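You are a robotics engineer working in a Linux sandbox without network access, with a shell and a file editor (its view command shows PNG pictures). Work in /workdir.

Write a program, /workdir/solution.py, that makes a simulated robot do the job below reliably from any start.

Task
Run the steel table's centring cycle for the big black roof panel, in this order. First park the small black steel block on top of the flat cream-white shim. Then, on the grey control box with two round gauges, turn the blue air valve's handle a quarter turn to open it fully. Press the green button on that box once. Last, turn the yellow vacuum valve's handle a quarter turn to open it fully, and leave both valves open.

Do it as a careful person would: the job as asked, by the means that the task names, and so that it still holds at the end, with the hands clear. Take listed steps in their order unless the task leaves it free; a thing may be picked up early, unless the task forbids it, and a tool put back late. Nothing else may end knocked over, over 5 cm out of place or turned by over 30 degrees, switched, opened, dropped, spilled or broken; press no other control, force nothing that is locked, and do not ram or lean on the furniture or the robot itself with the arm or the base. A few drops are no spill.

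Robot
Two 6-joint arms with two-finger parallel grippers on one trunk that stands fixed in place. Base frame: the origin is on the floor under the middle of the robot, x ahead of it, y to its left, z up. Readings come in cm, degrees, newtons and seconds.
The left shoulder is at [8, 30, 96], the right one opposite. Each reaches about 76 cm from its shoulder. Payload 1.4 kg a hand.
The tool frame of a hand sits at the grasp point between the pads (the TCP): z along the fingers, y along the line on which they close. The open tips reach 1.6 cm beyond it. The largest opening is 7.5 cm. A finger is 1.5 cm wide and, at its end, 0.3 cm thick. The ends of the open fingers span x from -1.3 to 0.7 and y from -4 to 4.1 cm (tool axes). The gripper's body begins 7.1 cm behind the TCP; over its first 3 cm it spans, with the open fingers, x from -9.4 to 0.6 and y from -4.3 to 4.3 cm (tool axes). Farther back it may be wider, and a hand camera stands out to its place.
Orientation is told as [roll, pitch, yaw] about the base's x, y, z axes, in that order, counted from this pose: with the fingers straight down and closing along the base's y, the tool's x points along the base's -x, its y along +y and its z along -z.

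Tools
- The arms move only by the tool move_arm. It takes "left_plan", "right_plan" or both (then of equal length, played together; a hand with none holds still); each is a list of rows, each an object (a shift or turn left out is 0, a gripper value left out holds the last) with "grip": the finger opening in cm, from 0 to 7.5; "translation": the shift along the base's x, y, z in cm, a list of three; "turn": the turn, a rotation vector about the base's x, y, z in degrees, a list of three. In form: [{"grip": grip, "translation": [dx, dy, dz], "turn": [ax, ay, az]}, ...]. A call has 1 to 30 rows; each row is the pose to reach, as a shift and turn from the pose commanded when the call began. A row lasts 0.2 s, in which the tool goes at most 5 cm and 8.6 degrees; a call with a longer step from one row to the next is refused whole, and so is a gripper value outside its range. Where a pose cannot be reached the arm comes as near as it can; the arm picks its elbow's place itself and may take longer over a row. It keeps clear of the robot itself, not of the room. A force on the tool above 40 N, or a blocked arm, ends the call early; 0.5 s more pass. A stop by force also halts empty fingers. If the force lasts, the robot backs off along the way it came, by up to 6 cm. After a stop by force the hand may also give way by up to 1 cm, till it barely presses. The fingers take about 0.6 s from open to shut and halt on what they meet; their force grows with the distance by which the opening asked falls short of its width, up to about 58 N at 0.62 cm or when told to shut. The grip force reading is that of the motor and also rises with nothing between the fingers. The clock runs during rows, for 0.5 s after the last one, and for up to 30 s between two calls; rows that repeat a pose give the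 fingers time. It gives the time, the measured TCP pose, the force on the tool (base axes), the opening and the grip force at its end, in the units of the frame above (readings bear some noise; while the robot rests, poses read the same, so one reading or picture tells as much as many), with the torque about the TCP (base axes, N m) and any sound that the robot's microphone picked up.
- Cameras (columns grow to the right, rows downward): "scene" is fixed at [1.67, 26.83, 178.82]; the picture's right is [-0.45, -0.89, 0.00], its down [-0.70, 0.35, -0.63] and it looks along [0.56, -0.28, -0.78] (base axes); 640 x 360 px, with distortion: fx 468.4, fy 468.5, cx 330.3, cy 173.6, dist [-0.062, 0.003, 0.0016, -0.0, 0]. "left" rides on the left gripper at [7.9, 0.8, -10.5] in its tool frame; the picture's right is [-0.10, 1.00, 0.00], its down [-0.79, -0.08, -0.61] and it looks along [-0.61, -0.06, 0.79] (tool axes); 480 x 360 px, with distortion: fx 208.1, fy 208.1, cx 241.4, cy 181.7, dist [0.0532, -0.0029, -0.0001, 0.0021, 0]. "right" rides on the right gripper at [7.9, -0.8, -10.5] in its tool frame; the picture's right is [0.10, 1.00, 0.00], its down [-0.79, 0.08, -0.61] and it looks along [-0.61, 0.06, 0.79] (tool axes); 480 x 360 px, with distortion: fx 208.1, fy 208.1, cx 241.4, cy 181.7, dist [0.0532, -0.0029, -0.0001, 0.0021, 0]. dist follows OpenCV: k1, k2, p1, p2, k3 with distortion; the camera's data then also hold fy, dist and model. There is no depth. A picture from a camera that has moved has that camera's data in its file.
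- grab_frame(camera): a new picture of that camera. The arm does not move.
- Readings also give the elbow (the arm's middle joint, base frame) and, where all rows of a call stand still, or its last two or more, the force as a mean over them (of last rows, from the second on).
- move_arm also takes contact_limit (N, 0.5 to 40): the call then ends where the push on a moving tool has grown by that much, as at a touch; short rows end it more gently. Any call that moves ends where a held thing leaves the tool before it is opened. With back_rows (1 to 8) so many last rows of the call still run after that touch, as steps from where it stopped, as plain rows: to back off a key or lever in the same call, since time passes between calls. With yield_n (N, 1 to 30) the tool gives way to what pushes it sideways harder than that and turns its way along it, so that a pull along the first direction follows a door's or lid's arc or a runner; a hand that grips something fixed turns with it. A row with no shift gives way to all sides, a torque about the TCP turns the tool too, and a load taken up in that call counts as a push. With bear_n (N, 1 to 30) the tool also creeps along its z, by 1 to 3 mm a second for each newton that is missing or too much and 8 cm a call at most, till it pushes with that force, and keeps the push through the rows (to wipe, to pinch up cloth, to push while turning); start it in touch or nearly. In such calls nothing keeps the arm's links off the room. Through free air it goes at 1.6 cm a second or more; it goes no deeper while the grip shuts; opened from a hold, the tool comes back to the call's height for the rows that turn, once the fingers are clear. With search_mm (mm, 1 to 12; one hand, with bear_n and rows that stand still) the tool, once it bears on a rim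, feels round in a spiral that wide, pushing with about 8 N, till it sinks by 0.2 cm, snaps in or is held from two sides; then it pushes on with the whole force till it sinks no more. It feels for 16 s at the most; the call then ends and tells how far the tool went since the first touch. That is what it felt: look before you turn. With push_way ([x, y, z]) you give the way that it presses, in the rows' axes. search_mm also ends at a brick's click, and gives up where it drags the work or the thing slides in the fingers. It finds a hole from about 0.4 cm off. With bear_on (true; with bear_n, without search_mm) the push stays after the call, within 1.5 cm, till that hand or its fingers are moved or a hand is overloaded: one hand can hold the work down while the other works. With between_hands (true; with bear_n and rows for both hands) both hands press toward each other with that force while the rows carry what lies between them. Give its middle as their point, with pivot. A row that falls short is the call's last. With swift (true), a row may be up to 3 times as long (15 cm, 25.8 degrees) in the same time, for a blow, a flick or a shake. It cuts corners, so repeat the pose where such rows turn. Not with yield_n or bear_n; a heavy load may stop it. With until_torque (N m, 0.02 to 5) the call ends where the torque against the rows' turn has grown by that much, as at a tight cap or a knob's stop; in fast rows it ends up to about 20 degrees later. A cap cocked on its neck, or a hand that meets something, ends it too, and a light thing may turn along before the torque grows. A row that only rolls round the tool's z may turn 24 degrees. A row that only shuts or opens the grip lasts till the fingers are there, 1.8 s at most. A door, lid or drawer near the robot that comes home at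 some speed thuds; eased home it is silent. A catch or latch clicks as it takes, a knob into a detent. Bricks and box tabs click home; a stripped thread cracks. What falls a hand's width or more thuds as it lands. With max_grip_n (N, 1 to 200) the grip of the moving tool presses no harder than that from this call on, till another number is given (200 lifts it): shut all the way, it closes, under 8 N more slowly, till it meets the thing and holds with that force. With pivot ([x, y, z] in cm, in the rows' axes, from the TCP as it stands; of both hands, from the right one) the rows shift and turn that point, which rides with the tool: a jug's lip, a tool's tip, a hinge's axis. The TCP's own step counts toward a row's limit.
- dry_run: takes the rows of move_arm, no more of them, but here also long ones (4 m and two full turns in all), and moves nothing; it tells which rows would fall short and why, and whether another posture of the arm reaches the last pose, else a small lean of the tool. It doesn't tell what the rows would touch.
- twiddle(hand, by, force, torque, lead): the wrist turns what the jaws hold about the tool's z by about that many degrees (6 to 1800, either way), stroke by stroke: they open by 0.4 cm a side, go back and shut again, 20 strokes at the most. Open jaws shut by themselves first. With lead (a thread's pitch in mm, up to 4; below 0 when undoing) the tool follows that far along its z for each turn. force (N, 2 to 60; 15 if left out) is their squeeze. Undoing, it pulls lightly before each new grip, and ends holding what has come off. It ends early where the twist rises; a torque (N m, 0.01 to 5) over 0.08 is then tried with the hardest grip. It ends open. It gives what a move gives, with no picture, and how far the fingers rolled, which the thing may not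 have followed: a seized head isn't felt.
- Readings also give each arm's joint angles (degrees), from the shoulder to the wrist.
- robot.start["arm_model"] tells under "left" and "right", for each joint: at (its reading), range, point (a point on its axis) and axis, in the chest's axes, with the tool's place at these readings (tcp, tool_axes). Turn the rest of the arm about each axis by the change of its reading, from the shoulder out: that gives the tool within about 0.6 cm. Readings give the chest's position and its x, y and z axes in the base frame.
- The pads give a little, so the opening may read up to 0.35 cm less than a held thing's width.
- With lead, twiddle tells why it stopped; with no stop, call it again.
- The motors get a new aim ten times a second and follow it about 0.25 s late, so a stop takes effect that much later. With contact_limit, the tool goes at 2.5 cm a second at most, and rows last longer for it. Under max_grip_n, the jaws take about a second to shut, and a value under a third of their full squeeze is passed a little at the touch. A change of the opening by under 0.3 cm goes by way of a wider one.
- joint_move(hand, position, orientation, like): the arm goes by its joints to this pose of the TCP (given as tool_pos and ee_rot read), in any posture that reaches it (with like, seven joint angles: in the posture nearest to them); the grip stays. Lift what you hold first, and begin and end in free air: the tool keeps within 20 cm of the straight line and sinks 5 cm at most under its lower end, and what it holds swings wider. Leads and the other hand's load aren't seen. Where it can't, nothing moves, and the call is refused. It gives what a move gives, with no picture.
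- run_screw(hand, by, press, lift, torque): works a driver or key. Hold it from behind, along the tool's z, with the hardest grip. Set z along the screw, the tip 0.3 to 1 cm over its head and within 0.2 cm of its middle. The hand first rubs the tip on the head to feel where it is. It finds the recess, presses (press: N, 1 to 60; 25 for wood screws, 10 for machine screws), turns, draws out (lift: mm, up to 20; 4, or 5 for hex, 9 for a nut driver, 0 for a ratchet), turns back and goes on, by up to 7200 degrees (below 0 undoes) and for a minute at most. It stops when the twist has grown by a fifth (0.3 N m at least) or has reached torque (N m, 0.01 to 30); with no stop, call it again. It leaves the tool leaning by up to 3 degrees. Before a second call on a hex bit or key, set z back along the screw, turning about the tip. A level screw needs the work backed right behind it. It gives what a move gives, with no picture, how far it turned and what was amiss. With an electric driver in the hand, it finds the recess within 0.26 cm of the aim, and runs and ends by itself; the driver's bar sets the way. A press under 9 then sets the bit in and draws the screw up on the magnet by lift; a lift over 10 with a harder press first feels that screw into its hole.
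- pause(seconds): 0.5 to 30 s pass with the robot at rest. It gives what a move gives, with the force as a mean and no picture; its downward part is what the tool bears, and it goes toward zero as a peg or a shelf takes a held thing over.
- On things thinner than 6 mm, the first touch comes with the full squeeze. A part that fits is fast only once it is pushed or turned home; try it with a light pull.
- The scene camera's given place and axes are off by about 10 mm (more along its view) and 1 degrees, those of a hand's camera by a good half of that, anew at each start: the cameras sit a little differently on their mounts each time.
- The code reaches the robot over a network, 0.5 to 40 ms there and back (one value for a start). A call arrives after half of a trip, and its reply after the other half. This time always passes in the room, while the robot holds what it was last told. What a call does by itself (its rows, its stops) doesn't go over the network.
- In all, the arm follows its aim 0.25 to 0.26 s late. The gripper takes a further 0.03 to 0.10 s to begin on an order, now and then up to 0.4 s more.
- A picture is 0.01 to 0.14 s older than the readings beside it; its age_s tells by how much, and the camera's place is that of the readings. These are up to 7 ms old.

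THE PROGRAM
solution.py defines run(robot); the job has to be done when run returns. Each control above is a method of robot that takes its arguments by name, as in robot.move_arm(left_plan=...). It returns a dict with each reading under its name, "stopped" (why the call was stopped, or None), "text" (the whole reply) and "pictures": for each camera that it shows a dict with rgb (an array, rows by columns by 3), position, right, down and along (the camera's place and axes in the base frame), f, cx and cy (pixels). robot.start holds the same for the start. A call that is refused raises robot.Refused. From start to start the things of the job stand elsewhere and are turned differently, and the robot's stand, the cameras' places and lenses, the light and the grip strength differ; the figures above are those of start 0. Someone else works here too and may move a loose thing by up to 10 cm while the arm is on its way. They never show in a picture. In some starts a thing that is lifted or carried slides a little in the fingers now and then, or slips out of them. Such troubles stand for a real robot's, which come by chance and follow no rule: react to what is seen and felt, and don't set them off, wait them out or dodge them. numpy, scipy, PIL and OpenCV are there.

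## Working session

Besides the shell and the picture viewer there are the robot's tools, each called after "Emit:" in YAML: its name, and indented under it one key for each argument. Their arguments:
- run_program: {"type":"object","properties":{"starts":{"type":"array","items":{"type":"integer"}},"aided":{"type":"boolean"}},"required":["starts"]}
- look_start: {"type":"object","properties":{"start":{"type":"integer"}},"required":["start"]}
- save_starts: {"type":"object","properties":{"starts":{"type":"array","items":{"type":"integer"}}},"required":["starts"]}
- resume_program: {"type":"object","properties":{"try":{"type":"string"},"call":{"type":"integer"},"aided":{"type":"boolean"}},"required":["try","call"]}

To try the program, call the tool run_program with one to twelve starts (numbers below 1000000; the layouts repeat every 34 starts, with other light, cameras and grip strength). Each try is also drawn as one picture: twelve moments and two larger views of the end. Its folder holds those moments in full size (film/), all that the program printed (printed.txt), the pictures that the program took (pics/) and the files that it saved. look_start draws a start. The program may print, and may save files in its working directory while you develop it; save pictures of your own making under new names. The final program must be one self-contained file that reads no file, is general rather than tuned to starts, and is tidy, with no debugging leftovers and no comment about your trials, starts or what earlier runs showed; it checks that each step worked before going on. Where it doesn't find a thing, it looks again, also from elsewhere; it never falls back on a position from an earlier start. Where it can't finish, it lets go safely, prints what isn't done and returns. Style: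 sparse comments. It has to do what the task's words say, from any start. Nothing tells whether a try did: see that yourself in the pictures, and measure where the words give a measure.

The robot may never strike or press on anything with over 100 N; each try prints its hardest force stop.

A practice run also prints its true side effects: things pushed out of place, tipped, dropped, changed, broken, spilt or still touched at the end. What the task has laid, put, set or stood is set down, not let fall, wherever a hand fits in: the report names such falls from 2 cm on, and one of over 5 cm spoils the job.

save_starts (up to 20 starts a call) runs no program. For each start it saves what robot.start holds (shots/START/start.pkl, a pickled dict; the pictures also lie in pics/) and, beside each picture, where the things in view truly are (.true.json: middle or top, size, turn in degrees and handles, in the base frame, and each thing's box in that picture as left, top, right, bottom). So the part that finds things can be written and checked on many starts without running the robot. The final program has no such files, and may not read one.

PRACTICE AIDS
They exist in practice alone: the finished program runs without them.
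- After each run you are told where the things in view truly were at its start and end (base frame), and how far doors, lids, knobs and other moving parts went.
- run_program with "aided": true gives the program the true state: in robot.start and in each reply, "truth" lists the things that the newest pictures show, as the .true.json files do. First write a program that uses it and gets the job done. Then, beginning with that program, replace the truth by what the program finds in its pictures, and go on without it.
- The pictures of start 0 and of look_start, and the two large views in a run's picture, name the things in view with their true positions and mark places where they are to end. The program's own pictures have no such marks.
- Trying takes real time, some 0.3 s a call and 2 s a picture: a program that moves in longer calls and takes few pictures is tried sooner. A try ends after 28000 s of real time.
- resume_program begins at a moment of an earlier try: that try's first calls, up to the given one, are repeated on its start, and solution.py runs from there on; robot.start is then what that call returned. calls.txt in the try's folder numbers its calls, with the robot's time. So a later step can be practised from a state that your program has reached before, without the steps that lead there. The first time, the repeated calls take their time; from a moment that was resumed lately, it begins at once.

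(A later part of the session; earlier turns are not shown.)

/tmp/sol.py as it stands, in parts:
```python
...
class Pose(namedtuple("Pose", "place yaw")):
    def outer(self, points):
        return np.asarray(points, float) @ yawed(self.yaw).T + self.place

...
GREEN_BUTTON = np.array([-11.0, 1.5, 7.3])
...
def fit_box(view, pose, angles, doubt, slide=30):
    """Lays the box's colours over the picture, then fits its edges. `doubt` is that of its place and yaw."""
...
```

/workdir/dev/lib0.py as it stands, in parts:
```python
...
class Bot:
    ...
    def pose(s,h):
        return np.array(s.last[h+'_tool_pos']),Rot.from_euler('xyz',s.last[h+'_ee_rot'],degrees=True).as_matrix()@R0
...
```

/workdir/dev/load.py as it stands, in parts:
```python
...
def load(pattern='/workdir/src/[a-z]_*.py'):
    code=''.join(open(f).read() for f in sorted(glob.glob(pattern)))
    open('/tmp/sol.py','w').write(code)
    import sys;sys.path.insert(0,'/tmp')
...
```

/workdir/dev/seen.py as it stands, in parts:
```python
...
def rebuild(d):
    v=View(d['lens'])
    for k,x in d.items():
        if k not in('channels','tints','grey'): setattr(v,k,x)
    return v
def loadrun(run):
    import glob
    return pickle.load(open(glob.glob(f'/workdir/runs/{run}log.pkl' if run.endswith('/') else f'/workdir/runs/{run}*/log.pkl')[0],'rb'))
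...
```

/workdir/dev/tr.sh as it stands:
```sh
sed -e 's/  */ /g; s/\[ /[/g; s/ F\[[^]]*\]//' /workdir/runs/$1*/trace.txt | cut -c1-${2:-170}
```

```bash
cd /workdir; for s in 014_start110 014_start117 014_start113; do sh dev/tr.sh $s 220 | sed -n '/> press_button/,/< press_button/p'; done; python3 - <<E
import pickle
L,S=pickle.load(open('runs/014_start117/log.pkl','rb'))
k=[k for k,l in enumerate(L) if l[0]=='move_arm' and l[2].get('heard')][0]
for j in range(k-2,k+2): print(L[j][0],L[j][1],L[j][2]['text'][:900]); print()
for t in L[k-2][2].get('truth',[])+L[k-3][2].get('truth',[]): print(t)
E
```

```text
> press_button
 #61 l t132 pos[54.11 29.77 105.19] lag[0.14 0.05 -0.19] rot[0.1 0.3 0. ] sl1.5 o0.0 
 #62 l t134 pos[54.31 29.77 101.49] lag[-0.06 0.05 0.38] rot[0.1 -0.7 0. ] sl3.4 o0.0 
 see 28 box [65.71 28.59 89.68] 0.3 lean [1.32 -0.95 -1.67] [90.66 0.48] [0.47 0.9 0.9 0.87 0. 0.71 0.95 0.94 0.95]
 #64 l t136 pos[54.22 29.94 99.44] lag[-0. 0.14 0.54] rot[0.1 -0.9 0.2] sl4.9 o0.0 
 see 29 box [63.98 28.83 90.5 ] 0.4 lean [-1.07 -0.83 -3.73] [85.16 -3.53] [0.27 0.74 0.22 0.2 0. 0.5 0.62 0.68 0.47]
 #66 l t139 pos[53.05 30.23 99.63] lag[-0.03 0.16 0.35] rot[0.1 -0.9 -0.1] sl5.9 o0.0 
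 #67 l t140 pos[52.58 30.26 99.64] lag[-0.07 0.16 0.34] rot[0.1 -0.8 -0.1] sl6.3 o0.0 
 TRUTH green centre button 0.4
 #68 l t142 pos[52.57 30.32 97.8 ] lag[-0.06 0.1 -0.76] rot[0.1 0.2 -0.2] sl8.0 o0.0 click
 TRUTH green centre button -0.0
 #69 l t144 pos[52.41 30.29 103.4 ] lag[0.13 -0.04 -0.16] rot[0. 0.2 0. ] sl4.0 o0.0 
< press_button None
> press_button
 #55 l t116 pos[49.34 24.7 105.14] lag[0.04 0.16 -0.14] rot[0.1 0.5 0.1] sl3.7 o0.0 
 #56 l t117 pos[49.5 24.79 101.77] lag[-0.12 0.07 0.49] rot[-0.1 -0.8 -0. ] sl5.5 o0.0 
 see 29 box [59.25 23.84 90.89] 0.4 lean [-1.14 1.08 -2.48] [84.31 -2.19] [0.23 0.69 0.25 0.28 0.09 0.66 0.53 0.57 0.64]
 #58 l t120 pos[47.88 25.4 101. ] lag[-0.06 -0.02 0.34] rot[0.3 -0.7 0.3] sl7.7 o0.0 
 see 30 box [58.84 23.67 90.93] 0.4 lean [-1.25 1.19 -2.75] [83.48 -2.72] [0.24 0.63 0.26 0.25 0. 0.55 0.63 0.63 0.52]
 #60 l t122 pos[47.67 25.07 100.98] lag[-0.19 0.04 0.36] rot[0.1 -0.7 0.1] sl7.9 o0.0 
 TRUTH green centre button 0.4
 #61 l t124 pos[47.51 25.13 98.18] lag[-0.03 -0.02 -0.69] rot[0.2 0.4 0.1] sl10.4 o0.0 click
 TRUTH green centre button -0.0
 #62 l t126 pos[47.47 25.11 104.02] lag[0.07 0.02 -0.33] rot[0.3 0.4 0.2] sl6.0 o0.0 
< press_button None
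> press_button
 #56 l t118 pos[49.17 24.46 105.21] lag[0.03 0.17 -0.21] rot[0.2 0.4 -0.1] sl4.7 o0.01 
 #57 l t119 pos[49.31 24.58 102.77] lag[-0.11 0.05 0.24] rot[-0.1 -0.8 -0.3] sl6.1 o0.01 
 see 29 box [60.74 23.67 90.46] 1.0 lean [0.6 3.11 1.28] [87.91 0.57] [0.09 0.86 0.85 0.96 0.33 0.64 0.95 0.96 0.96]
 #59 l t121 pos[49.32 25.08 100.3 ] lag[-0.01 -0.03 0.36] rot[-0.5 -1. -0.2] sl7.8 o0.01 
 see 30 box [60.73 23.64 90.49] 1.1 lean [0.51 3.06 1.28] [90. 0.88] [0. 0.92 0.8 0.88 0.05 0.38 0.96 0.95 0.95]
 TRUTH green centre button 0.4
 #61 l t124 pos[49.28 25.08 99. ] lag[0.03 -0.03 -1.94] rot[-0.2 1.5 -0.2] sl10.0 o0.01 click
 TRUTH green centre button -0.0
 #62 l t126 pos[49.31 25. 103.32] lag[0.1 -0.02 -0.06] rot[-0.3 0.4 0.1] sl5.7 o0.01 
< press_button None
grab_frame {'camera': 'left'} taken

move_arm {'left_plan': [{'translation': [-0.16944179511324717, -0.13505497584793777, 0.0], 'turn': [0.0, 0.0, 0.0]}, {'translation': [-0.3388835902264944, -0.2701099516958756, 0.0], 'turn': [0.0, 0.0, 0.0]}]} clock: 121.9
left_tool_pos: [47.67, 25.07, 100.98]
left_ee_rot: [1.2, -26.1, -5.0]
left_force: [4.3, 0.3, 1.4]
left_torque: [-0.02, 0.02, -0.05]
left_opening: 0.0
left_finger_force: 41.2
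left_joint angles: [7.4, 18.6, 0.0, 77.2, 58.2, 92.3, 2.2]
left_elbow: [16.58, 28.8, 120.82]
right_tool_pos: [32.33, -29.9, 105.0]
right_ee_rot: [-1.6, -25.8, 3.7]
right_force: [0.9, 0.9, 0.9]
right_torque: [-0.01, -0.05, 0.02]
right_opening: 7.47
right_finger_force: 0.1
right_joint angles: [0.9, -14.1, 0.0, 102.0, 66.3, 90.3, -2.6]
right_elbow: [1.59, -30.02, 121.39]
left joints allow a turn about the tool's z of: [120.0, -120.0]
chest position: [-0.01, 0.01, 96.0]
chest axes: [[1.0, 0.0, 0.0], [0.0, 1.0, 0.0], [0.0, 0.0, 1.0]]

move_arm {'left_plan': [{'translation': [0.0, 0.0, -0.11615474142373279], 'turn': [0.0, 0.0, 0.0]}, {'translation': [0.0, 0.0, -0.45060898961781987], 'turn': [0.0, 0.0, 0.0]}, {'translation': [0.0, 0.0, -0.9630226262310513], 'turn': [0.0, 0.0, 0.0]}, {'translation': [0.0, 0.0, -1.591591004268016], 'turn': [0.0, 0.0, 0.0]}, {'translation': [0.0, 0.0, -2.26049950065619], 'turn': [0.0, 0.0, 0.0]}, {'translation': [0.0, 0.0, -2.889067878693154], 'turn': [0.0, 0.0, 0.0]}, {'translation': [0.0, 0.0, -3.401481515306386], 'turn': [0.0, 0.0, 0.0]}, {'translation': [0.0, 0.0, -3.735935763500473], 'turn': [0.0, 0.0, 0.0]}, {'translation': [0.0, 0.0, -3.852090504924206], 'turn': [0.0, 0.0, 0.0]}, {'translation': [0.0, 0.0, -3.852090504924206], 'turn': [0.0, 0.0, 0.0]}]} clock: 124.4
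left_tool_pos: [47.51, 25.13, 98.18]
left_ee_rot: [1.2, -27.2, -5.0]
left_force: [3.2, -0.4, 4.6]
left_torque: [-0.06, -0.02, -0.03]
left_opening: 0.0
left_finger_force: 41.2
left_joint angles: [7.4, 16.6, 0.0, 86.6, 49.7, 92.3, 2.2]
left_elbow: [15.16, 28.79, 121.39]
right_tool_pos: [32.33, -29.9, 105.0]
right_ee_rot: [-1.6, -25.8, 3.7]
right_force: [0.5, -0.4, 1.0]
right_torque: [0.01, -0.01, 0.07]
right_opening: 7.47
right_finger_force: 0.1
right_joint angles: [0.9, -14.1, 0.0, 102.0, 66.3, 90.3, -2.6]
right_elbow: [1.59, -30.02, 121.39]
left joints allow a turn about the tool's z of: [120.0, -120.0]
chest position: [-0.02, 0.01, 96.0]
chest axes: [[1.0, 0.0, 0.0001], [0.0, 1.0, 0.0], [-0.0001, 0.0, 1.0]]
heard: click

move_arm {'left_plan': [{'translation': [0.002950215574258971, 0.0012045609416300425, 0.3069965095025008], 'turn': [0.00595651726303794, 0.03565506621380261, 0.016649368227653148]}, {'translation': [0.011216535920534324, 0.004579665699059868, 1.1671816142379263], 'turn': [0.0226463077563169, 0.13555834171087627, 0.06329986134202462]}, {'translation': [0.02316171491448023, 0.009456833382137065, 2.4101851047354264], 'turn': [0.04676375378579517, 0.2799227575457576, 0.1307117770510612]}, {'translation': [0.03641986335833928, 0.014870081116691889, 3.789814895264576], 'turn': [0.07353209938426966, 0.4401551706489781, 0.20553335869569772]}, {'translation': [0.048365042352285184, 0.019747248799769083, 5.032818385762075], 'turn': [0.09764954541374792, 0.5845195864838594, 0.2729452744047343]}, {'translation': [0.05663136269856054, 0.02312235355719891, 5.8930034904975015], 'turn': [0.11433933590702688, 0.684422861980933, 0.3195957675191058]}, {'translation': [0.05958157827281951, 0.024326914498828955, 6.200000000000003], 'turn': [0.12029585317006483, 0.7200779281947357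, 0.33624513574675896]}]} clock: 126.4
left_tool_pos: [47.47, 25.11, 104.02]
left_ee_rot: [1.2, -26.5, -4.7]
left_force: [-7.9, 2.3, -5.3]
left_torque: [-0.03, -0.09, -0.06]
left_opening: 0.0
left_finger_force: 41.8
left_joint angles: [7.4, 19.1, 0.0, 69.7, 64.8, 92.4, 2.4]
left_elbow: [16.38, 28.49, 121.25]
right_tool_pos: [32.32, -29.9, 104.99]
right_ee_rot: [-1.6, -25.8, 3.7]
right_force: [0.6, 0.3, 0.6]
right_torque: [0.03, -0.03, 0.04]
right_opening: 7.47
right_finger_force: 0.0
right_joint angles: [0.9, -14.1, 0.0, 102.0, 66.3, 90.3, -2.5]
right_elbow: [1.59, -30.02, 121.39]
left joints allow a turn about the tool's z of: [120.0, -120.0]
chest position: [-0.01, 0.01, 96.0]
chest axes: [[1.0, 0.0, 0.0], [0.0, 1.0, 0.0], [0.0, 0.0, 1.0]]

{'name': 'setting block', 'centre': [50.2, -6.9, 92.0], 'size': [4.0, 3.0, 2.5], 'yaw': 136.0, 'tilt': 0, 'foot_top_z': [90.8, 93.3]}
{'name': 'nylon shim', 'centre': [50.3, -6.7, 90.4], 'size': [5.0, 3.0, 0.8], 'yaw': 136.0, 'tilt': 0, 'foot_top_z': [90.0, 90.8]}
{'name': 'air valve', 'centre': [60.5, 21.6, 98.7], 'handles': [[60.5, 20.0, 98.9]], 'moves': 'turns', 'axis': [0.0, 0.0, 1.0], 'pivot': [60.5, 23.5, 96.3], 'now': 90.0, 'shut_open': [0.0, 90.0]}
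{'name': 'green centre button', 'centre': [49.5, 25.0, 96.9], 'handles': [[49.5, 25.0, 97.3]], 'moves': 'slides', 'axis': [0.0, 0.0, -1.0], 'now': -0.0, 'shut_open': [0.0, 0.4]}
{'name': 'vacuum valve', 'centre': [58.6, 14.0, 98.7], 'handles': [[57.0, 14.0, 98.9]], 'moves': 'turns', 'axis': [0.0, 0.0, 1.0], 'pivot': [60.5, 14.0, 96.3], 'now': 0.0, 'shut_open': [0.0, 90.0]}
{'name': 'red release button', 'centre': [49.5, 20.0, 96.9], 'handles': [[49.5, 20.0, 97.3]], 'moves': 'slides', 'axis': [0.0, 0.0, -1.0], 'now': -0.0, 'shut_open': [0.0, 0.4]}
{'name': 'white feed button', 'centre': [49.5, 15.0, 96.9], 'handles': [[49.5, 15.0, 97.3]], 'moves': 'slides', 'axis': [0.0, 0.0, -1.0], 'now': -0.0, 'shut_open': [0.0, 0.4]}
{'name': 'brass air union', 'centre': [62.0, -18.9, 90.9], 'size': [3.6, 2.0, 1.7], 'yaw': 0.0, 'tilt': 0, 'foot_top_z': [90.0, 91.7]}
{'name': 'setting block', 'centre': [50.2, -6.9, 92.0], 'size': [4.0, 3.0, 2.5], 'yaw': 136.0, 'tilt': 0, 'foot_top_z': [90.8, 93.3]}
{'name': 'nylon shim', 'centre': [50.3, -6.7, 90.4], 'size': [5.0, 3.0, 0.8], 'yaw': 136.0, 'tilt': 0, 'foot_top_z': [90.0, 90.8]}
{'name': 'air valve', 'centre': [60.5, 21.6, 98.7], 'handles': [[60.5, 20.0, 98.9]], 'moves': 'turns', 'axis': [0.0, 0.0, 1.0], 'pivot': [60.5, 23.5, 96.3], 'now': 90.0, 'shut_open': [0.0, 90.0]}
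{'name': 'green centre button', 'centre': [49.5, 25.0, 96.9], 'handles': [[49.5, 25.0, 97.3]], 'moves': 'slides', 'axis': [0.0, 0.0, -1.0], 'now': -0.0, 'shut_open': [0.0, 0.4]}
{'name': 'vacuum valve', 'centre': [58.6, 14.0, 98.7], 'handles': [[57.0, 14.0, 98.9]], 'moves': 'turns', 'axis': [0.0, 0.0, 1.0], 'pivot': [60.5, 14.0, 96.3], 'now': 0.0, 'shut_open': [0.0, 90.0]}
{'name': 'red release button', 'centre': [49.5, 20.0, 96.9], 'handles': [[49.5, 20.0, 97.3]], 'moves': 'slides', 'axis': [0.0, 0.0, -1.0], 'now': -0.0, 'shut_open': [0.0, 0.4]}
{'name': 'white feed button', 'centre': [49.5, 15.0, 96.9], 'handles': [[49.5, 15.0, 97.3]], 'moves': 'slides', 'axis': [0.0, 0.0, -1.0], 'now': -0.0, 'shut_open': [0.0, 0.4]}
{'name': 'brass air union', 'centre': [62.0, -18.9, 90.9], 'size': [3.6, 2.0, 1.7], 'yaw': 0.0, 'tilt': 0, 'foot_top_z': [90.0, 91.7]}
```

```bash
cd /workdir; cat dev/seen.py; python3 dev/seen.py 014_start110:28,29 014_start117:29,30 2>&1 | tail -3
```

```text
import sys;sys.path[:0]=['/workdir/dev']
from load import *
import sol
def rebuild(d):
    v=View(d['lens'])
    for k,x in d.items():
        if k not in('channels','tints','grey'): setattr(v,k,x)
    return v
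def loadrun(run):
    import glob
    return pickle.load(open(glob.glob(f'/workdir/runs/{run}log.pkl' if run.endswith('/') else f'/workdir/runs/{run}*/log.pkl')[0],'rb'))
def show(e,text='',out=320):
    name,call,d,a,k,r=e;v=rebuild(d);f=Sighting(Pose(*r[0]),*r[1:])
    if name=='fit_box':
        im=(255*(v.lens['rgb'][...,::-1]/255.)**.6).astype(np.uint8).copy()
        for p,c in box_parts(*f.angles):
            u=v.project(f.pose.outer(p),f.lean)
            for q in outline(u)[0]@u: cv2.circle(im,(int(q[0]*8),int(q[1]*8)),4,(0,0,255),-1,shift=3)
        im=cv2.resize(im[:360,60:420],(out,out));cv2.putText(im,text,(2,12),0,.42,(0,255,255));return im
    return crop(v,BLOCK if a[0]=='block' else SHIM,[f],out=out,text=f'{text} {a[0]} {f.support:.2f}')
if __name__=='__main__':
    ims=[]
    for spec in sys.argv[1:]:
        run,ks=spec.split(':');L,S=loadrun(run)
        ims+=[show(S[int(k)],f'{run[:3]}/{k}') for k in ks.split(',')]
    sheet(ims,6)
```

View /workdir/v/a.png

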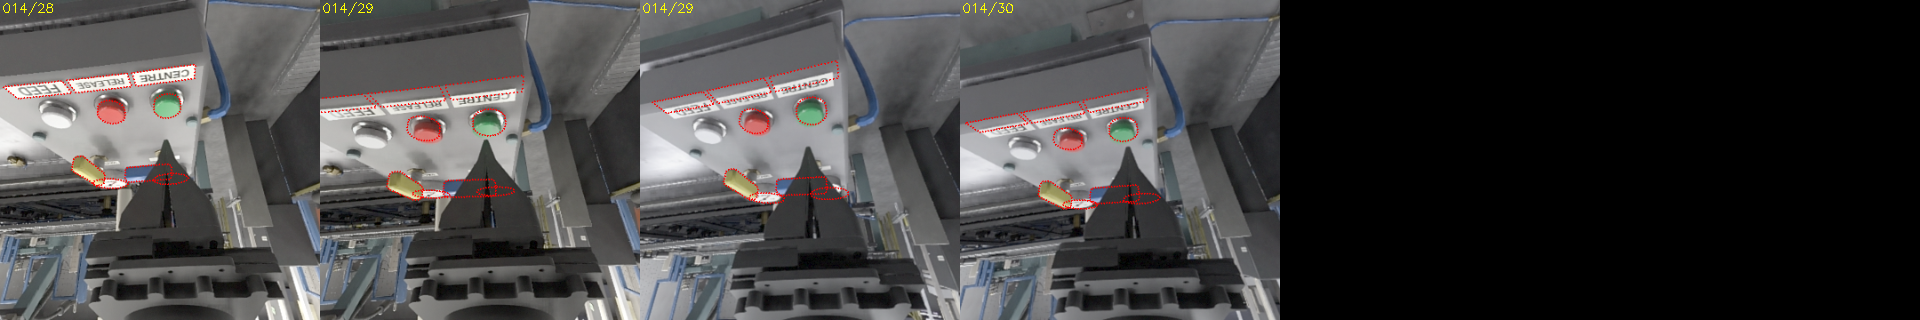

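```bash
cd /workdir; cat dev/load.py; cat > dev/t_box.py <<'E'
import sys;sys.path[:0]=['/workdir/dev']
from seen import *
import glob,os,time
from multiprocessing import Pool
def one(f):
    run=os.path.basename(f);L,S=loadrun(run+'/');out=[]
    for i,e in enumerate(S):
        if e[0]!='fit_box' or 'tool' not in e[2]: continue
        v=rebuild(e[2]);a=list(e[3]);a[0]=Pose(*a[0]);t=time.time()
        r=sol.fit_box(v,*a,**e[4]);o=e[5]
        out.append((run,i,o[3].mean(),r.support.mean(),r.pose.outer(GREEN_BUTTON)-Pose(*o[0]).outer(GREEN_BUTTON),r.pose.outer(GREEN_BUTTON)-a[0].outer(GREEN_BUTTON),r.support,r.angles,time.time()-t,bool(e[4])))
    return out
if __name__=='__main__':
    fs=sorted(sum([glob.glob(f'runs/{p}*') for p in sys.argv[1:]],[]))
    R=sum(Pool(2).map(one,fs),[]);pickle.dump(R,open('/tmp/box.pkl','wb'))
    np.set_printoptions(precision=2,suppress=True,linewidth=200)
    print(len(R),'mean',np.mean([r[2] for r in R]),np.mean([r[3] for r in R]),'t',np.mean([r[8] for r in R]))
    for r in R:
        if abs(r[2]-r[3])>.06 or np.linalg.norm(r[4])>.35 or r[3]<.55 or (np.linalg.norm(r[5])>1.2 and not r[9]): print(r[0],r[1],f'{r[2]:.2f}->{r[3]:.2f}',r[4],r[5],r[6],r[7].round())
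E
python3 dev/t_box.py 011 012 013 014 015
```

```text
import glob,os
def load(pattern='/workdir/src/[a-z]_*.py'):
    code=''.join(open(f).read() for f in sorted(glob.glob(pattern)))
    open('/tmp/sol.py','w').write(code)
    import sys;sys.path.insert(0,'/tmp')
load()
from sol import *
import pickle,time,sys
np.set_printoptions(precision=2,suppress=True,linewidth=200,legacy='1.25')
def crop(v,thing,fits,centre=None,half=None,out=240,text=''):
    uv=v.project(fits[0].pose.outer(corners(thing)),fits[0].lean) if centre is None else centre
    c=uv.mean(0);half=half or max(20,np.ptp(uv,axis=0).max())
    k=out/2/half;M=np.array([[k,0,out/2-k*c[0]],[0,k,out/2-k*c[1]]])
    im=cv2.warpAffine((255*(v.lens['rgb'][...,::-1]/255.)**.6).astype(np.uint8),M,(out,out),flags=cv2.INTER_CUBIC)
    for f in fits:
        u=[v.project(f.pose.outer(c),f.lean) for c in (corners(thing),layers(thing)[3 if thing is BLOCK else 2])];u=np.vstack([outline(a)[0]@a for a in u])
        for p in u@M[:,:2].T+M[:,2]: cv2.circle(im,(int(p[0]*8),int(p[1]*8)),8,(0,0,255),-1,shift=3)
    cv2.putText(im,text,(2,12),0,.42,(0,255,255))
    return im
def sheet(ims,cols=8,out='/workdir/v/a.png'):
    ims=list(ims)
    while len(ims)%cols: ims.append(ims[0]*0)
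    cv2.imwrite(out,np.vstack([np.hstack(ims[k:k+cols]) for k in range(0,len(ims),cols)]))
283 mean 0.6766240696030482 0.6766240696030482 t 0.34867447677854935
011_start27 20 0.49->0.49 [0. 0. 0.] [-1.    0.35  0.39] [0.5  0.57 0.2  0.16 0.64 0.65 0.54 0.7  0.46] [ 1. -3.]
011_start27 26 0.35->0.35 [0. 0. 0.] [-0.03  0.01  0.18] [0.7  0.87 0.   0.33 0.6  0.63 0.   0.   0.  ] [90.  1.]
011_start28 23 0.47->0.47 [0. 0. 0.] [ 0.18  0.24 -0.62] [0.56 0.03 0.84 0.8  0.14 0.   0.86 0.91 0.08] [83.  1.]
011_start28 26 0.26->0.26 [0. 0. 0.] [-0.21 -0.09 -0.31] [0.73 0.44 0.11 0.25 0.27 0.56 0.   0.   0.  ] [98. -1.]
011_start30 3 0.28->0.28 [0. 0. 0.] [-1.64  1.86  0.74] [0.34 0.37 0.35 0.27 0.12 0.2  0.24 0.28 0.33] [-10.  -1.]
011_start30 4 0.25->0.25 [0. 0. 0.] [ 0.05  0.75 -0.01] [0.43 0.25 0.35 0.36 0.07 0.07 0.36 0.21 0.14] [-3. -1.]
011_start30 5 0.32->0.32 [0. 0. 0.] [-1.99  0.7   0.48] [0.32 0.5  0.3  0.27 0.48 0.38 0.21 0.21 0.24] [-8. -3.]
011_start31 18 0.53->0.53 [0. 0. 0.] [ 0.27 -0.26  0.15] [0.86 0.78 0.92 0.48 0.62 0.34 0.77 0.   0.  ] [-1. -0.]
011_start31 20 0.49->0.49 [0. 0. 0.] [0.05 0.25 0.23] [0.68 0.   0.86 0.81 0.2  0.   0.93 0.9  0.  ] [87.  0.]
011_start31 21 0.48->0.48 [0. 0. 0.] [-0.07  0.03  0.05] [0.75 0.   0.85 0.87 0.05 0.   0.89 0.86 0.09] [87.  0.]
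011_start31 23 0.38->0.38 [0. 0. 0.] [-0.12 -0.1   0.06] [0.73 0.8  0.24 0.3  0.67 0.56 0.15 0.   0.  ] [91. -2.]
012_start10 24 0.53->0.53 [0. 0. 0.] [-0.17  0.22  0.21] [0.94 0.92 0.71 0.92 0.58 0.65 0.   0.   0.  ] [0. 1.]
012_start10 26 0.39->0.39 [0. 0. 0.] [-1.3   0.44  0.43] [0.32 0.71 0.19 0.2  0.   0.6  0.38 0.55 0.55] [88. -3.]
012_start10 27 0.42->0.42 [0. 0. 0.] [-0.62  0.14  0.36] [0.28 0.71 0.19 0.22 0.   0.49 0.66 0.7  0.53] [85. -4.]
012_start10 28 0.55->0.55 [0. 0. 0.] [ 0.65 -0.66 -0.59] [0.68 0.69 0.19 0.15 0.57 0.76 0.64 0.72 0.55] [93. -2.]
012_start10 29 0.38->0.38 [0. 0. 0.] [ 1.28  0.04 -0.04] [0.71 0.93 0.   0.58 0.6  0.64 0.   0.   0.  ] [90.  0.]
012_start13 25 0.51->0.51 [0. 0. 0.] [-0.01  0.28  0.16] [0.92 0.92 0.9  0.72 0.5  0.58 0.   0.   0.  ] [0. 1.]
012_start13 28 0.40->0.40 [0. 0. 0.] [-1.72  0.3   0.85] [0.35 0.65 0.17 0.24 0.   0.51 0.52 0.68 0.45] [84. -3.]
012_start13 29 0.50->0.50 [0. 0. 0.] [ 0.48 -0.65 -0.51] [0.53 0.63 0.16 0.13 0.53 0.77 0.54 0.71 0.52] [93. -3.]
012_start13 30 0.35->0.35 [0. 0. 0.] [ 1.27  0.05 -0.06] [0.67 0.85 0.   0.69 0.35 0.6  0.   0.   0.  ] [89.  0.]
012_start30 20 0.44->0.44 [0. 0. 0.] [0.03 0.04 0.12] [0.91 0.91 0.34 0.64 0.5  0.64 0.   0.   0.  ] [-0.  2.]
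012_start30 23 0.32->0.32 [0. 0. 0.] [-1.53  0.33  0.75] [0.   0.63 0.23 0.2  0.   0.51 0.37 0.52 0.45] [90. -2.]
012_start30 24 0.52->0.52 [0. 0. 0.] [ 0.28 -0.58 -0.46] [0.59 0.71 0.24 0.17 0.61 0.75 0.45 0.61 0.51] [92. -2.]
012_start30 25 0.29->0.29 [0. 0. 0.] [ 0.94  0.12 -0.04] [0.64 0.92 0.   0.   0.48 0.58 0.   0.   0.  ] [90.  1.]
012_start36 22 0.52->0.52 [0. 0. 0.] [-0.13  0.07  0.07] [0.94 0.91 0.8  0.95 0.5  0.61 0.   0.   0.  ] [0. 1.]
012_start36 24 0.42->0.42 [0. 0. 0.] [-1.42  0.35  0.88] [0.06 0.75 0.28 0.2  0.05 0.59 0.57 0.58 0.67] [85. -2.]
012_start36 25 0.68->0.68 [0. 0. 0.] [ 1.33 -0.28 -0.82] [0.08 0.92 0.79 0.87 0.   0.61 0.97 0.96 0.97] [90.  1.]
012_start36 27 0.32->0.32 [0. 0. 0.] [ 0.04 -0.02  0.03] [0.66 0.87 0.   0.2  0.64 0.49 0.   0.   0.  ] [90.  1.]
013_start103 20 0.41->0.41 [0. 0. 0.] [-1.16  0.18  0.98] [0.59 0.53 0.17 0.19 0.56 0.59 0.15 0.39 0.51] [ 1. -5.]
013_start103 21 0.53->0.53 [0. 0. 0.] [ 1.1   0.52 -0.35] [0.93 0.83 0.76 0.95 0.67 0.59 0.   0.   0.  ] [-0.  0.]
013_start103 22 0.48->0.48 [0. 0. 0.] [-1.23 -0.49  0.44] [0.56 0.62 0.11 0.2  0.57 0.76 0.45 0.57 0.51] [93. -3.]
013_start103 23 0.69->0.69 [0. 0. 0.] [ 1.32  0.34 -0.81] [0.11 0.86 0.72 0.75 0.   0.82 0.98 0.98 0.95] [90.  0.]
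013_start103 24 0.39->0.39 [0. 0. 0.] [-1.49  0.26  0.89] [0.12 0.71 0.31 0.21 0.   0.57 0.51 0.57 0.54] [83. -3.]
013_start103 25 0.52->0.52 [0. 0. 0.] [ 0.03 -0.74 -0.03] [0.55 0.71 0.14 0.2  0.6  0.73 0.57 0.67 0.51] [92. -3.]
013_start103 26 0.37->0.37 [0. 0. 0.] [ 1.42  0.   -0.49] [0.68 0.93 0.   0.27 0.7  0.7  0.   0.   0.  ] [91.  0.]
013_start105 21 0.48->0.48 [0. 0. 0.] [-0.01  0.48  0.09] [0.91 0.83 0.5  0.84 0.55 0.71 0.   0.   0.  ] [0. 1.]
013_start105 26 0.31->0.31 [0. 0. 0.] [-0.18  0.24  0.27] [0.62 0.93 0.   0.   0.6  0.61 0.   0.   0.  ] [91.  1.]
013_start106 21 0.50->0.50 [0. 0. 0.] [-0.03  0.09  0.1 ] [0.92 0.92 0.44 0.83 0.67 0.7  0.   0.   0.  ] [0. 1.]
013_start106 26 0.32->0.32 [0. 0. 0.] [-0.28 -0.01  0.21] [0.71 0.92 0.   0.   0.66 0.57 0.   0.   0.  ] [91.  1.]
013_start107 22 0.52->0.52 [0. 0. 0.] [-0.13 -0.    0.07] [0.92 0.9  0.7  0.87 0.6  0.66 0.   0.   0.  ] [0. 1.]
013_start107 27 0.33->0.33 [0. 0. 0.] [ 0.06 -0.04  0.04] [0.68 0.88 0.   0.26 0.49 0.65 0.   0.   0.  ] [88.  1.]
013_start108 21 0.54->0.54 [0. 0. 0.] [ 0.04 -0.12  0.14] [0.94 0.9  0.91 0.92 0.53 0.67 0.   0.   0.  ] [0. 1.]
013_start108 26 0.34->0.34 [0. 0. 0.] [ 0.01 -0.18  0.03] [0.63 0.89 0.   0.44 0.56 0.58 0.   0.   0.  ] [90.  1.]
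013_start109 22 0.51->0.51 [0. 0. 0.] [-0.11  0.11  0.12] [0.93 0.91 0.68 0.81 0.61 0.66 0.   0.   0.  ] [0. 1.]
013_start109 24 0.43->0.43 [0. 0. 0.] [-1.45  0.36  1.09] [0.22 0.65 0.3  0.22 0.17 0.61 0.53 0.56 0.61] [85. -2.]
013_start109 25 0.68->0.68 [0. 0. 0.] [ 1.36 -0.36 -0.96] [0.21 0.92 0.81 0.68 0.   0.62 0.97 0.96 0.95] [89.  1.]
013_start109 27 0.34->0.34 [0. 0. 0.] [ 0.18  0.14 -0.03] [0.67 0.87 0.   0.47 0.47 0.56 0.   0.   0.  ] [90.  1.]
013_start110 35 0.55->0.55 [0. 0. 0.] [ 0.26  0.07 -0.47] [0.77 0.68 0.37 0.32 0.67 0.77 0.38 0.47 0.48] [ 1. -3.]
013_start111 23 0.43->0.43 [0. 0. 0.] [-0.99  0.1   0.39] [0.53 0.55 0.16 0.18 0.61 0.58 0.26 0.56 0.48] [ 1. -4.]
013_start111 24 0.53->0.53 [0. 0. 0.] [ 1.09 -0.   -0.12] [0.92 0.89 0.93 0.88 0.49 0.68 0.   0.   0.  ] [0. 1.]
013_start111 29 0.30->0.30 [0. 0. 0.] [-0.03 -0.03  0.06] [0.61 0.84 0.   0.11 0.57 0.55 0.   0.   0.  ] [90.  1.]
014_start110 25 0.42->0.42 [0. 0. 0.] [-0.13  0.56  0.01] [0.75 0.49 0.26 0.21 0.56 0.35 0.26 0.39 0.49] [ 0. -4.]
014_start110 26 0.63->0.63 [0. 0. 0.] [ 1.14  0.4  -0.25] [0.94 0.94 0.93 0.9  0.66 0.63 0.   0.44 0.23] [0. 1.]
014_start110 29 0.41->0.41 [0. 0. 0.] [-1.73  0.22  0.83] [0.27 0.74 0.22 0.2  0.   0.5  0.62 0.68 0.47] [85. -4.]
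014_start110 30 0.52->0.52 [0. 0. 0.] [ 0.41 -0.48 -0.56] [0.61 0.64 0.18 0.18 0.56 0.72 0.61 0.69 0.51] [93. -3.]
014_start110 31 0.41->0.41 [0. 0. 0.] [ 1.24 -0.03 -0.3 ] [0.62 0.91 0.   0.73 0.52 0.66 0.   0.   0.26] [90.  1.]
014_start113 27 0.53->0.53 [0. 0. 0.] [0.11 0.04 0.09] [0.91 0.87 0.76 0.9  0.62 0.68 0.   0.   0.  ] [0. 1.]
014_start113 32 0.31->0.31 [0. 0. 0.] [-0.14 -0.2   0.13] [0.64 0.81 0.   0.1  0.71 0.55 0.   0.   0.  ] [91.  1.]
014_start114 25 0.51->0.51 [0. 0. 0.] [0.11 0.26 0.05] [0.93 0.9  0.59 0.93 0.63 0.61 0.   0.   0.  ] [0. 1.]
014_start114 30 0.30->0.30 [0. 0. 0.] [-0.3   0.03  0.34] [0.58 0.92 0.   0.   0.57 0.61 0.   0.   0.  ] [91.  1.]
014_start116 26 0.49->0.49 [0. 0. 0.] [0.37 0.29 0.05] [0.56 0.61 0.22 0.15 0.64 0.38 0.57 0.7  0.56] [ 1. -3.]
014_start116 27 0.31->0.31 [0. 0. 0.] [ 0.78  0.22 -0.02] [0.69 0.63 0.22 0.29 0.35 0.64 0.   0.   0.  ] [0. 2.]
014_start116 32 0.33->0.33 [0. 0. 0.] [-0.09  0.27  0.05] [0.77 0.93 0.   0.   0.67 0.57 0.   0.   0.  ] [90.  0.]
014_start117 29 0.44->0.44 [0. 0. 0.] [-1.43  0.45  0.9 ] [0.23 0.69 0.25 0.28 0.09 0.66 0.53 0.57 0.64] [84. -2.]
014_start117 30 0.41->0.41 [0. 0. 0.] [-0.4  -0.18  0.04] [0.24 0.63 0.26 0.25 0.   0.55 0.63 0.63 0.52] [83. -3.]
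014_start117 32 0.38->0.38 [0. 0. 0.] [ 0.96  0.22 -0.04] [0.71 0.88 0.   0.32 0.56 0.61 0.   0.   0.34] [90. -1.]
014_start118 31 0.51->0.51 [0. 0. 0.] [0.02 0.11 0.09] [0.87 0.76 0.76 0.92 0.62 0.69 0.   0.   0.  ] [0. 1.]
014_start118 36 0.32->0.32 [0. 0. 0.] [-0.05  0.    0.16] [0.64 0.82 0.   0.14 0.68 0.61 0.   0.   0.  ] [91.  0.]
014_start119 24 0.49->0.49 [0. 0. 0.] [-0.03  0.19  0.05] [0.91 0.92 0.66 0.81 0.51 0.6  0.   0.   0.  ] [-0.  1.]
014_start119 27 0.38->0.38 [0. 0. 0.] [-1.6   0.29  0.78] [0.15 0.69 0.23 0.2  0.   0.52 0.52 0.64 0.48] [86. -3.]
014_start119 28 0.54->0.54 [0. 0. 0.] [ 0.48 -0.51 -0.68] [0.67 0.65 0.17 0.14 0.65 0.74 0.6  0.73 0.54] [96. -3.]
014_start119 29 0.36->0.36 [0. 0. 0.] [ 1.35  0.03 -0.21] [0.66 0.82 0.   0.58 0.61 0.6  0.   0.   0.  ] [91.  0.]
014_start120 25 0.51->0.51 [0. 0. 0.] [-0.12  0.04  0.17] [0.93 0.89 0.76 0.88 0.47 0.65 0.   0.   0.  ] [0. 1.]
014_start120 30 0.32->0.32 [0. 0. 0.] [ 0.07 -0.03  0.07] [0.59 0.85 0.   0.29 0.56 0.61 0.   0.   0.  ] [90.  0.]
015_start121 24 0.49->0.49 [0. 0. 0.] [0.01 0.44 0.15] [0.94 0.91 0.58 0.91 0.43 0.67 0.   0.   0.  ] [0. 1.]
015_start121 29 0.32->0.32 [0. 0. 0.] [-0.12  0.3   0.21] [0.79 0.96 0.   0.   0.56 0.55 0.   0.   0.  ] [91.  1.]
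015_start122 24 0.51->0.51 [0. 0. 0.] [-0.05  0.15  0.07] [0.95 0.9  0.67 0.91 0.52 0.67 0.   0.   0.  ] [0. 1.]
015_start122 29 0.31->0.31 [0. 0. 0.] [-0.25  0.11  0.19] [0.68 0.93 0.   0.   0.63 0.59 0.   0.   0.  ] [91.  1.]
015_start123 29 0.47->0.47 [0. 0. 0.] [-0.78 -0.44  0.44] [0.52 0.52 0.12 0.14 0.63 0.72 0.41 0.66 0.48] [ 1. -4.]
015_start123 30 0.52->0.52 [0. 0. 0.] [ 0.93 -0.29  0.05] [0.94 0.93 0.89 0.88 0.43 0.61 0.   0.   0.  ] [0. 1.]
015_start123 32 0.42->0.42 [0. 0. 0.] [-1.55  0.14  1.38] [0.21 0.66 0.27 0.24 0.   0.59 0.55 0.6  0.62] [85. -2.]
015_start123 33 0.69->0.69 [0. 0. 0.] [ 1.31 -0.21 -0.94] [0.13 0.9  0.79 0.84 0.   0.64 0.98 0.96 0.95] [88.  1.]
015_start123 35 0.31->0.31 [0. 0. 0.] [ 0.27 -0.1  -0.14] [0.58 0.86 0.   0.27 0.49 0.58 0.   0.   0.  ] [89.  1.]
015_start124 27 0.51->0.51 [0. 0. 0.] [-0.23 -0.01  0.24] [0.92 0.87 0.77 0.9  0.49 0.64 0.   0.   0.  ] [0. 1.]
015_start124 30 0.39->0.39 [0. 0. 0.] [-1.33  0.1   0.62] [0.36 0.71 0.2  0.21 0.   0.49 0.5  0.53 0.48] [85. -3.]
015_start124 31 0.52->0.52 [0. 0. 0.] [ 0.38 -0.37 -0.72] [0.62 0.66 0.16 0.17 0.57 0.72 0.63 0.68 0.49] [96. -2.]
015_start124 32 0.40->0.40 [0. 0. 0.] [ 1.21  0.33 -0.05] [0.73 0.94 0.13 0.67 0.67 0.46 0.   0.   0.  ] [92. -0.]
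015_start125 25 0.51->0.51 [0. 0. 0.] [-1.06 -0.    0.39] [0.59 0.61 0.14 0.14 0.66 0.72 0.56 0.69 0.52] [ 2. -3.]
015_start125 26 0.55->0.55 [0. 0. 0.] [1.07 0.34 0.15] [0.91 0.95 0.91 0.93 0.64 0.61 0.   0.   0.  ] [-0.  1.]
015_start125 29 0.39->0.39 [0. 0. 0.] [-1.7   0.31  0.75] [0.29 0.71 0.16 0.25 0.   0.45 0.52 0.66 0.48] [86. -3.]
015_start125 30 0.52->0.52 [0. 0. 0.] [ 0.26 -0.71 -0.31] [0.64 0.62 0.14 0.15 0.65 0.72 0.56 0.69 0.53] [94. -3.]
015_start125 31 0.38->0.38 [0. 0. 0.] [ 1.2  -0.04 -0.  ] [0.66 0.9  0.   0.59 0.58 0.67 0.   0.   0.  ] [90.  0.]
015_start126 23 0.55->0.55 [0. 0. 0.] [0.09 0.18 0.11] [0.93 0.91 0.92 0.94 0.51 0.71 0.   0.   0.  ] [0. 1.]
015_start126 28 0.34->0.34 [0. 0. 0.] [-0.05 -0.16  0.14] [0.66 0.88 0.   0.37 0.58 0.6  0.   0.   0.  ] [89.  1.]
```

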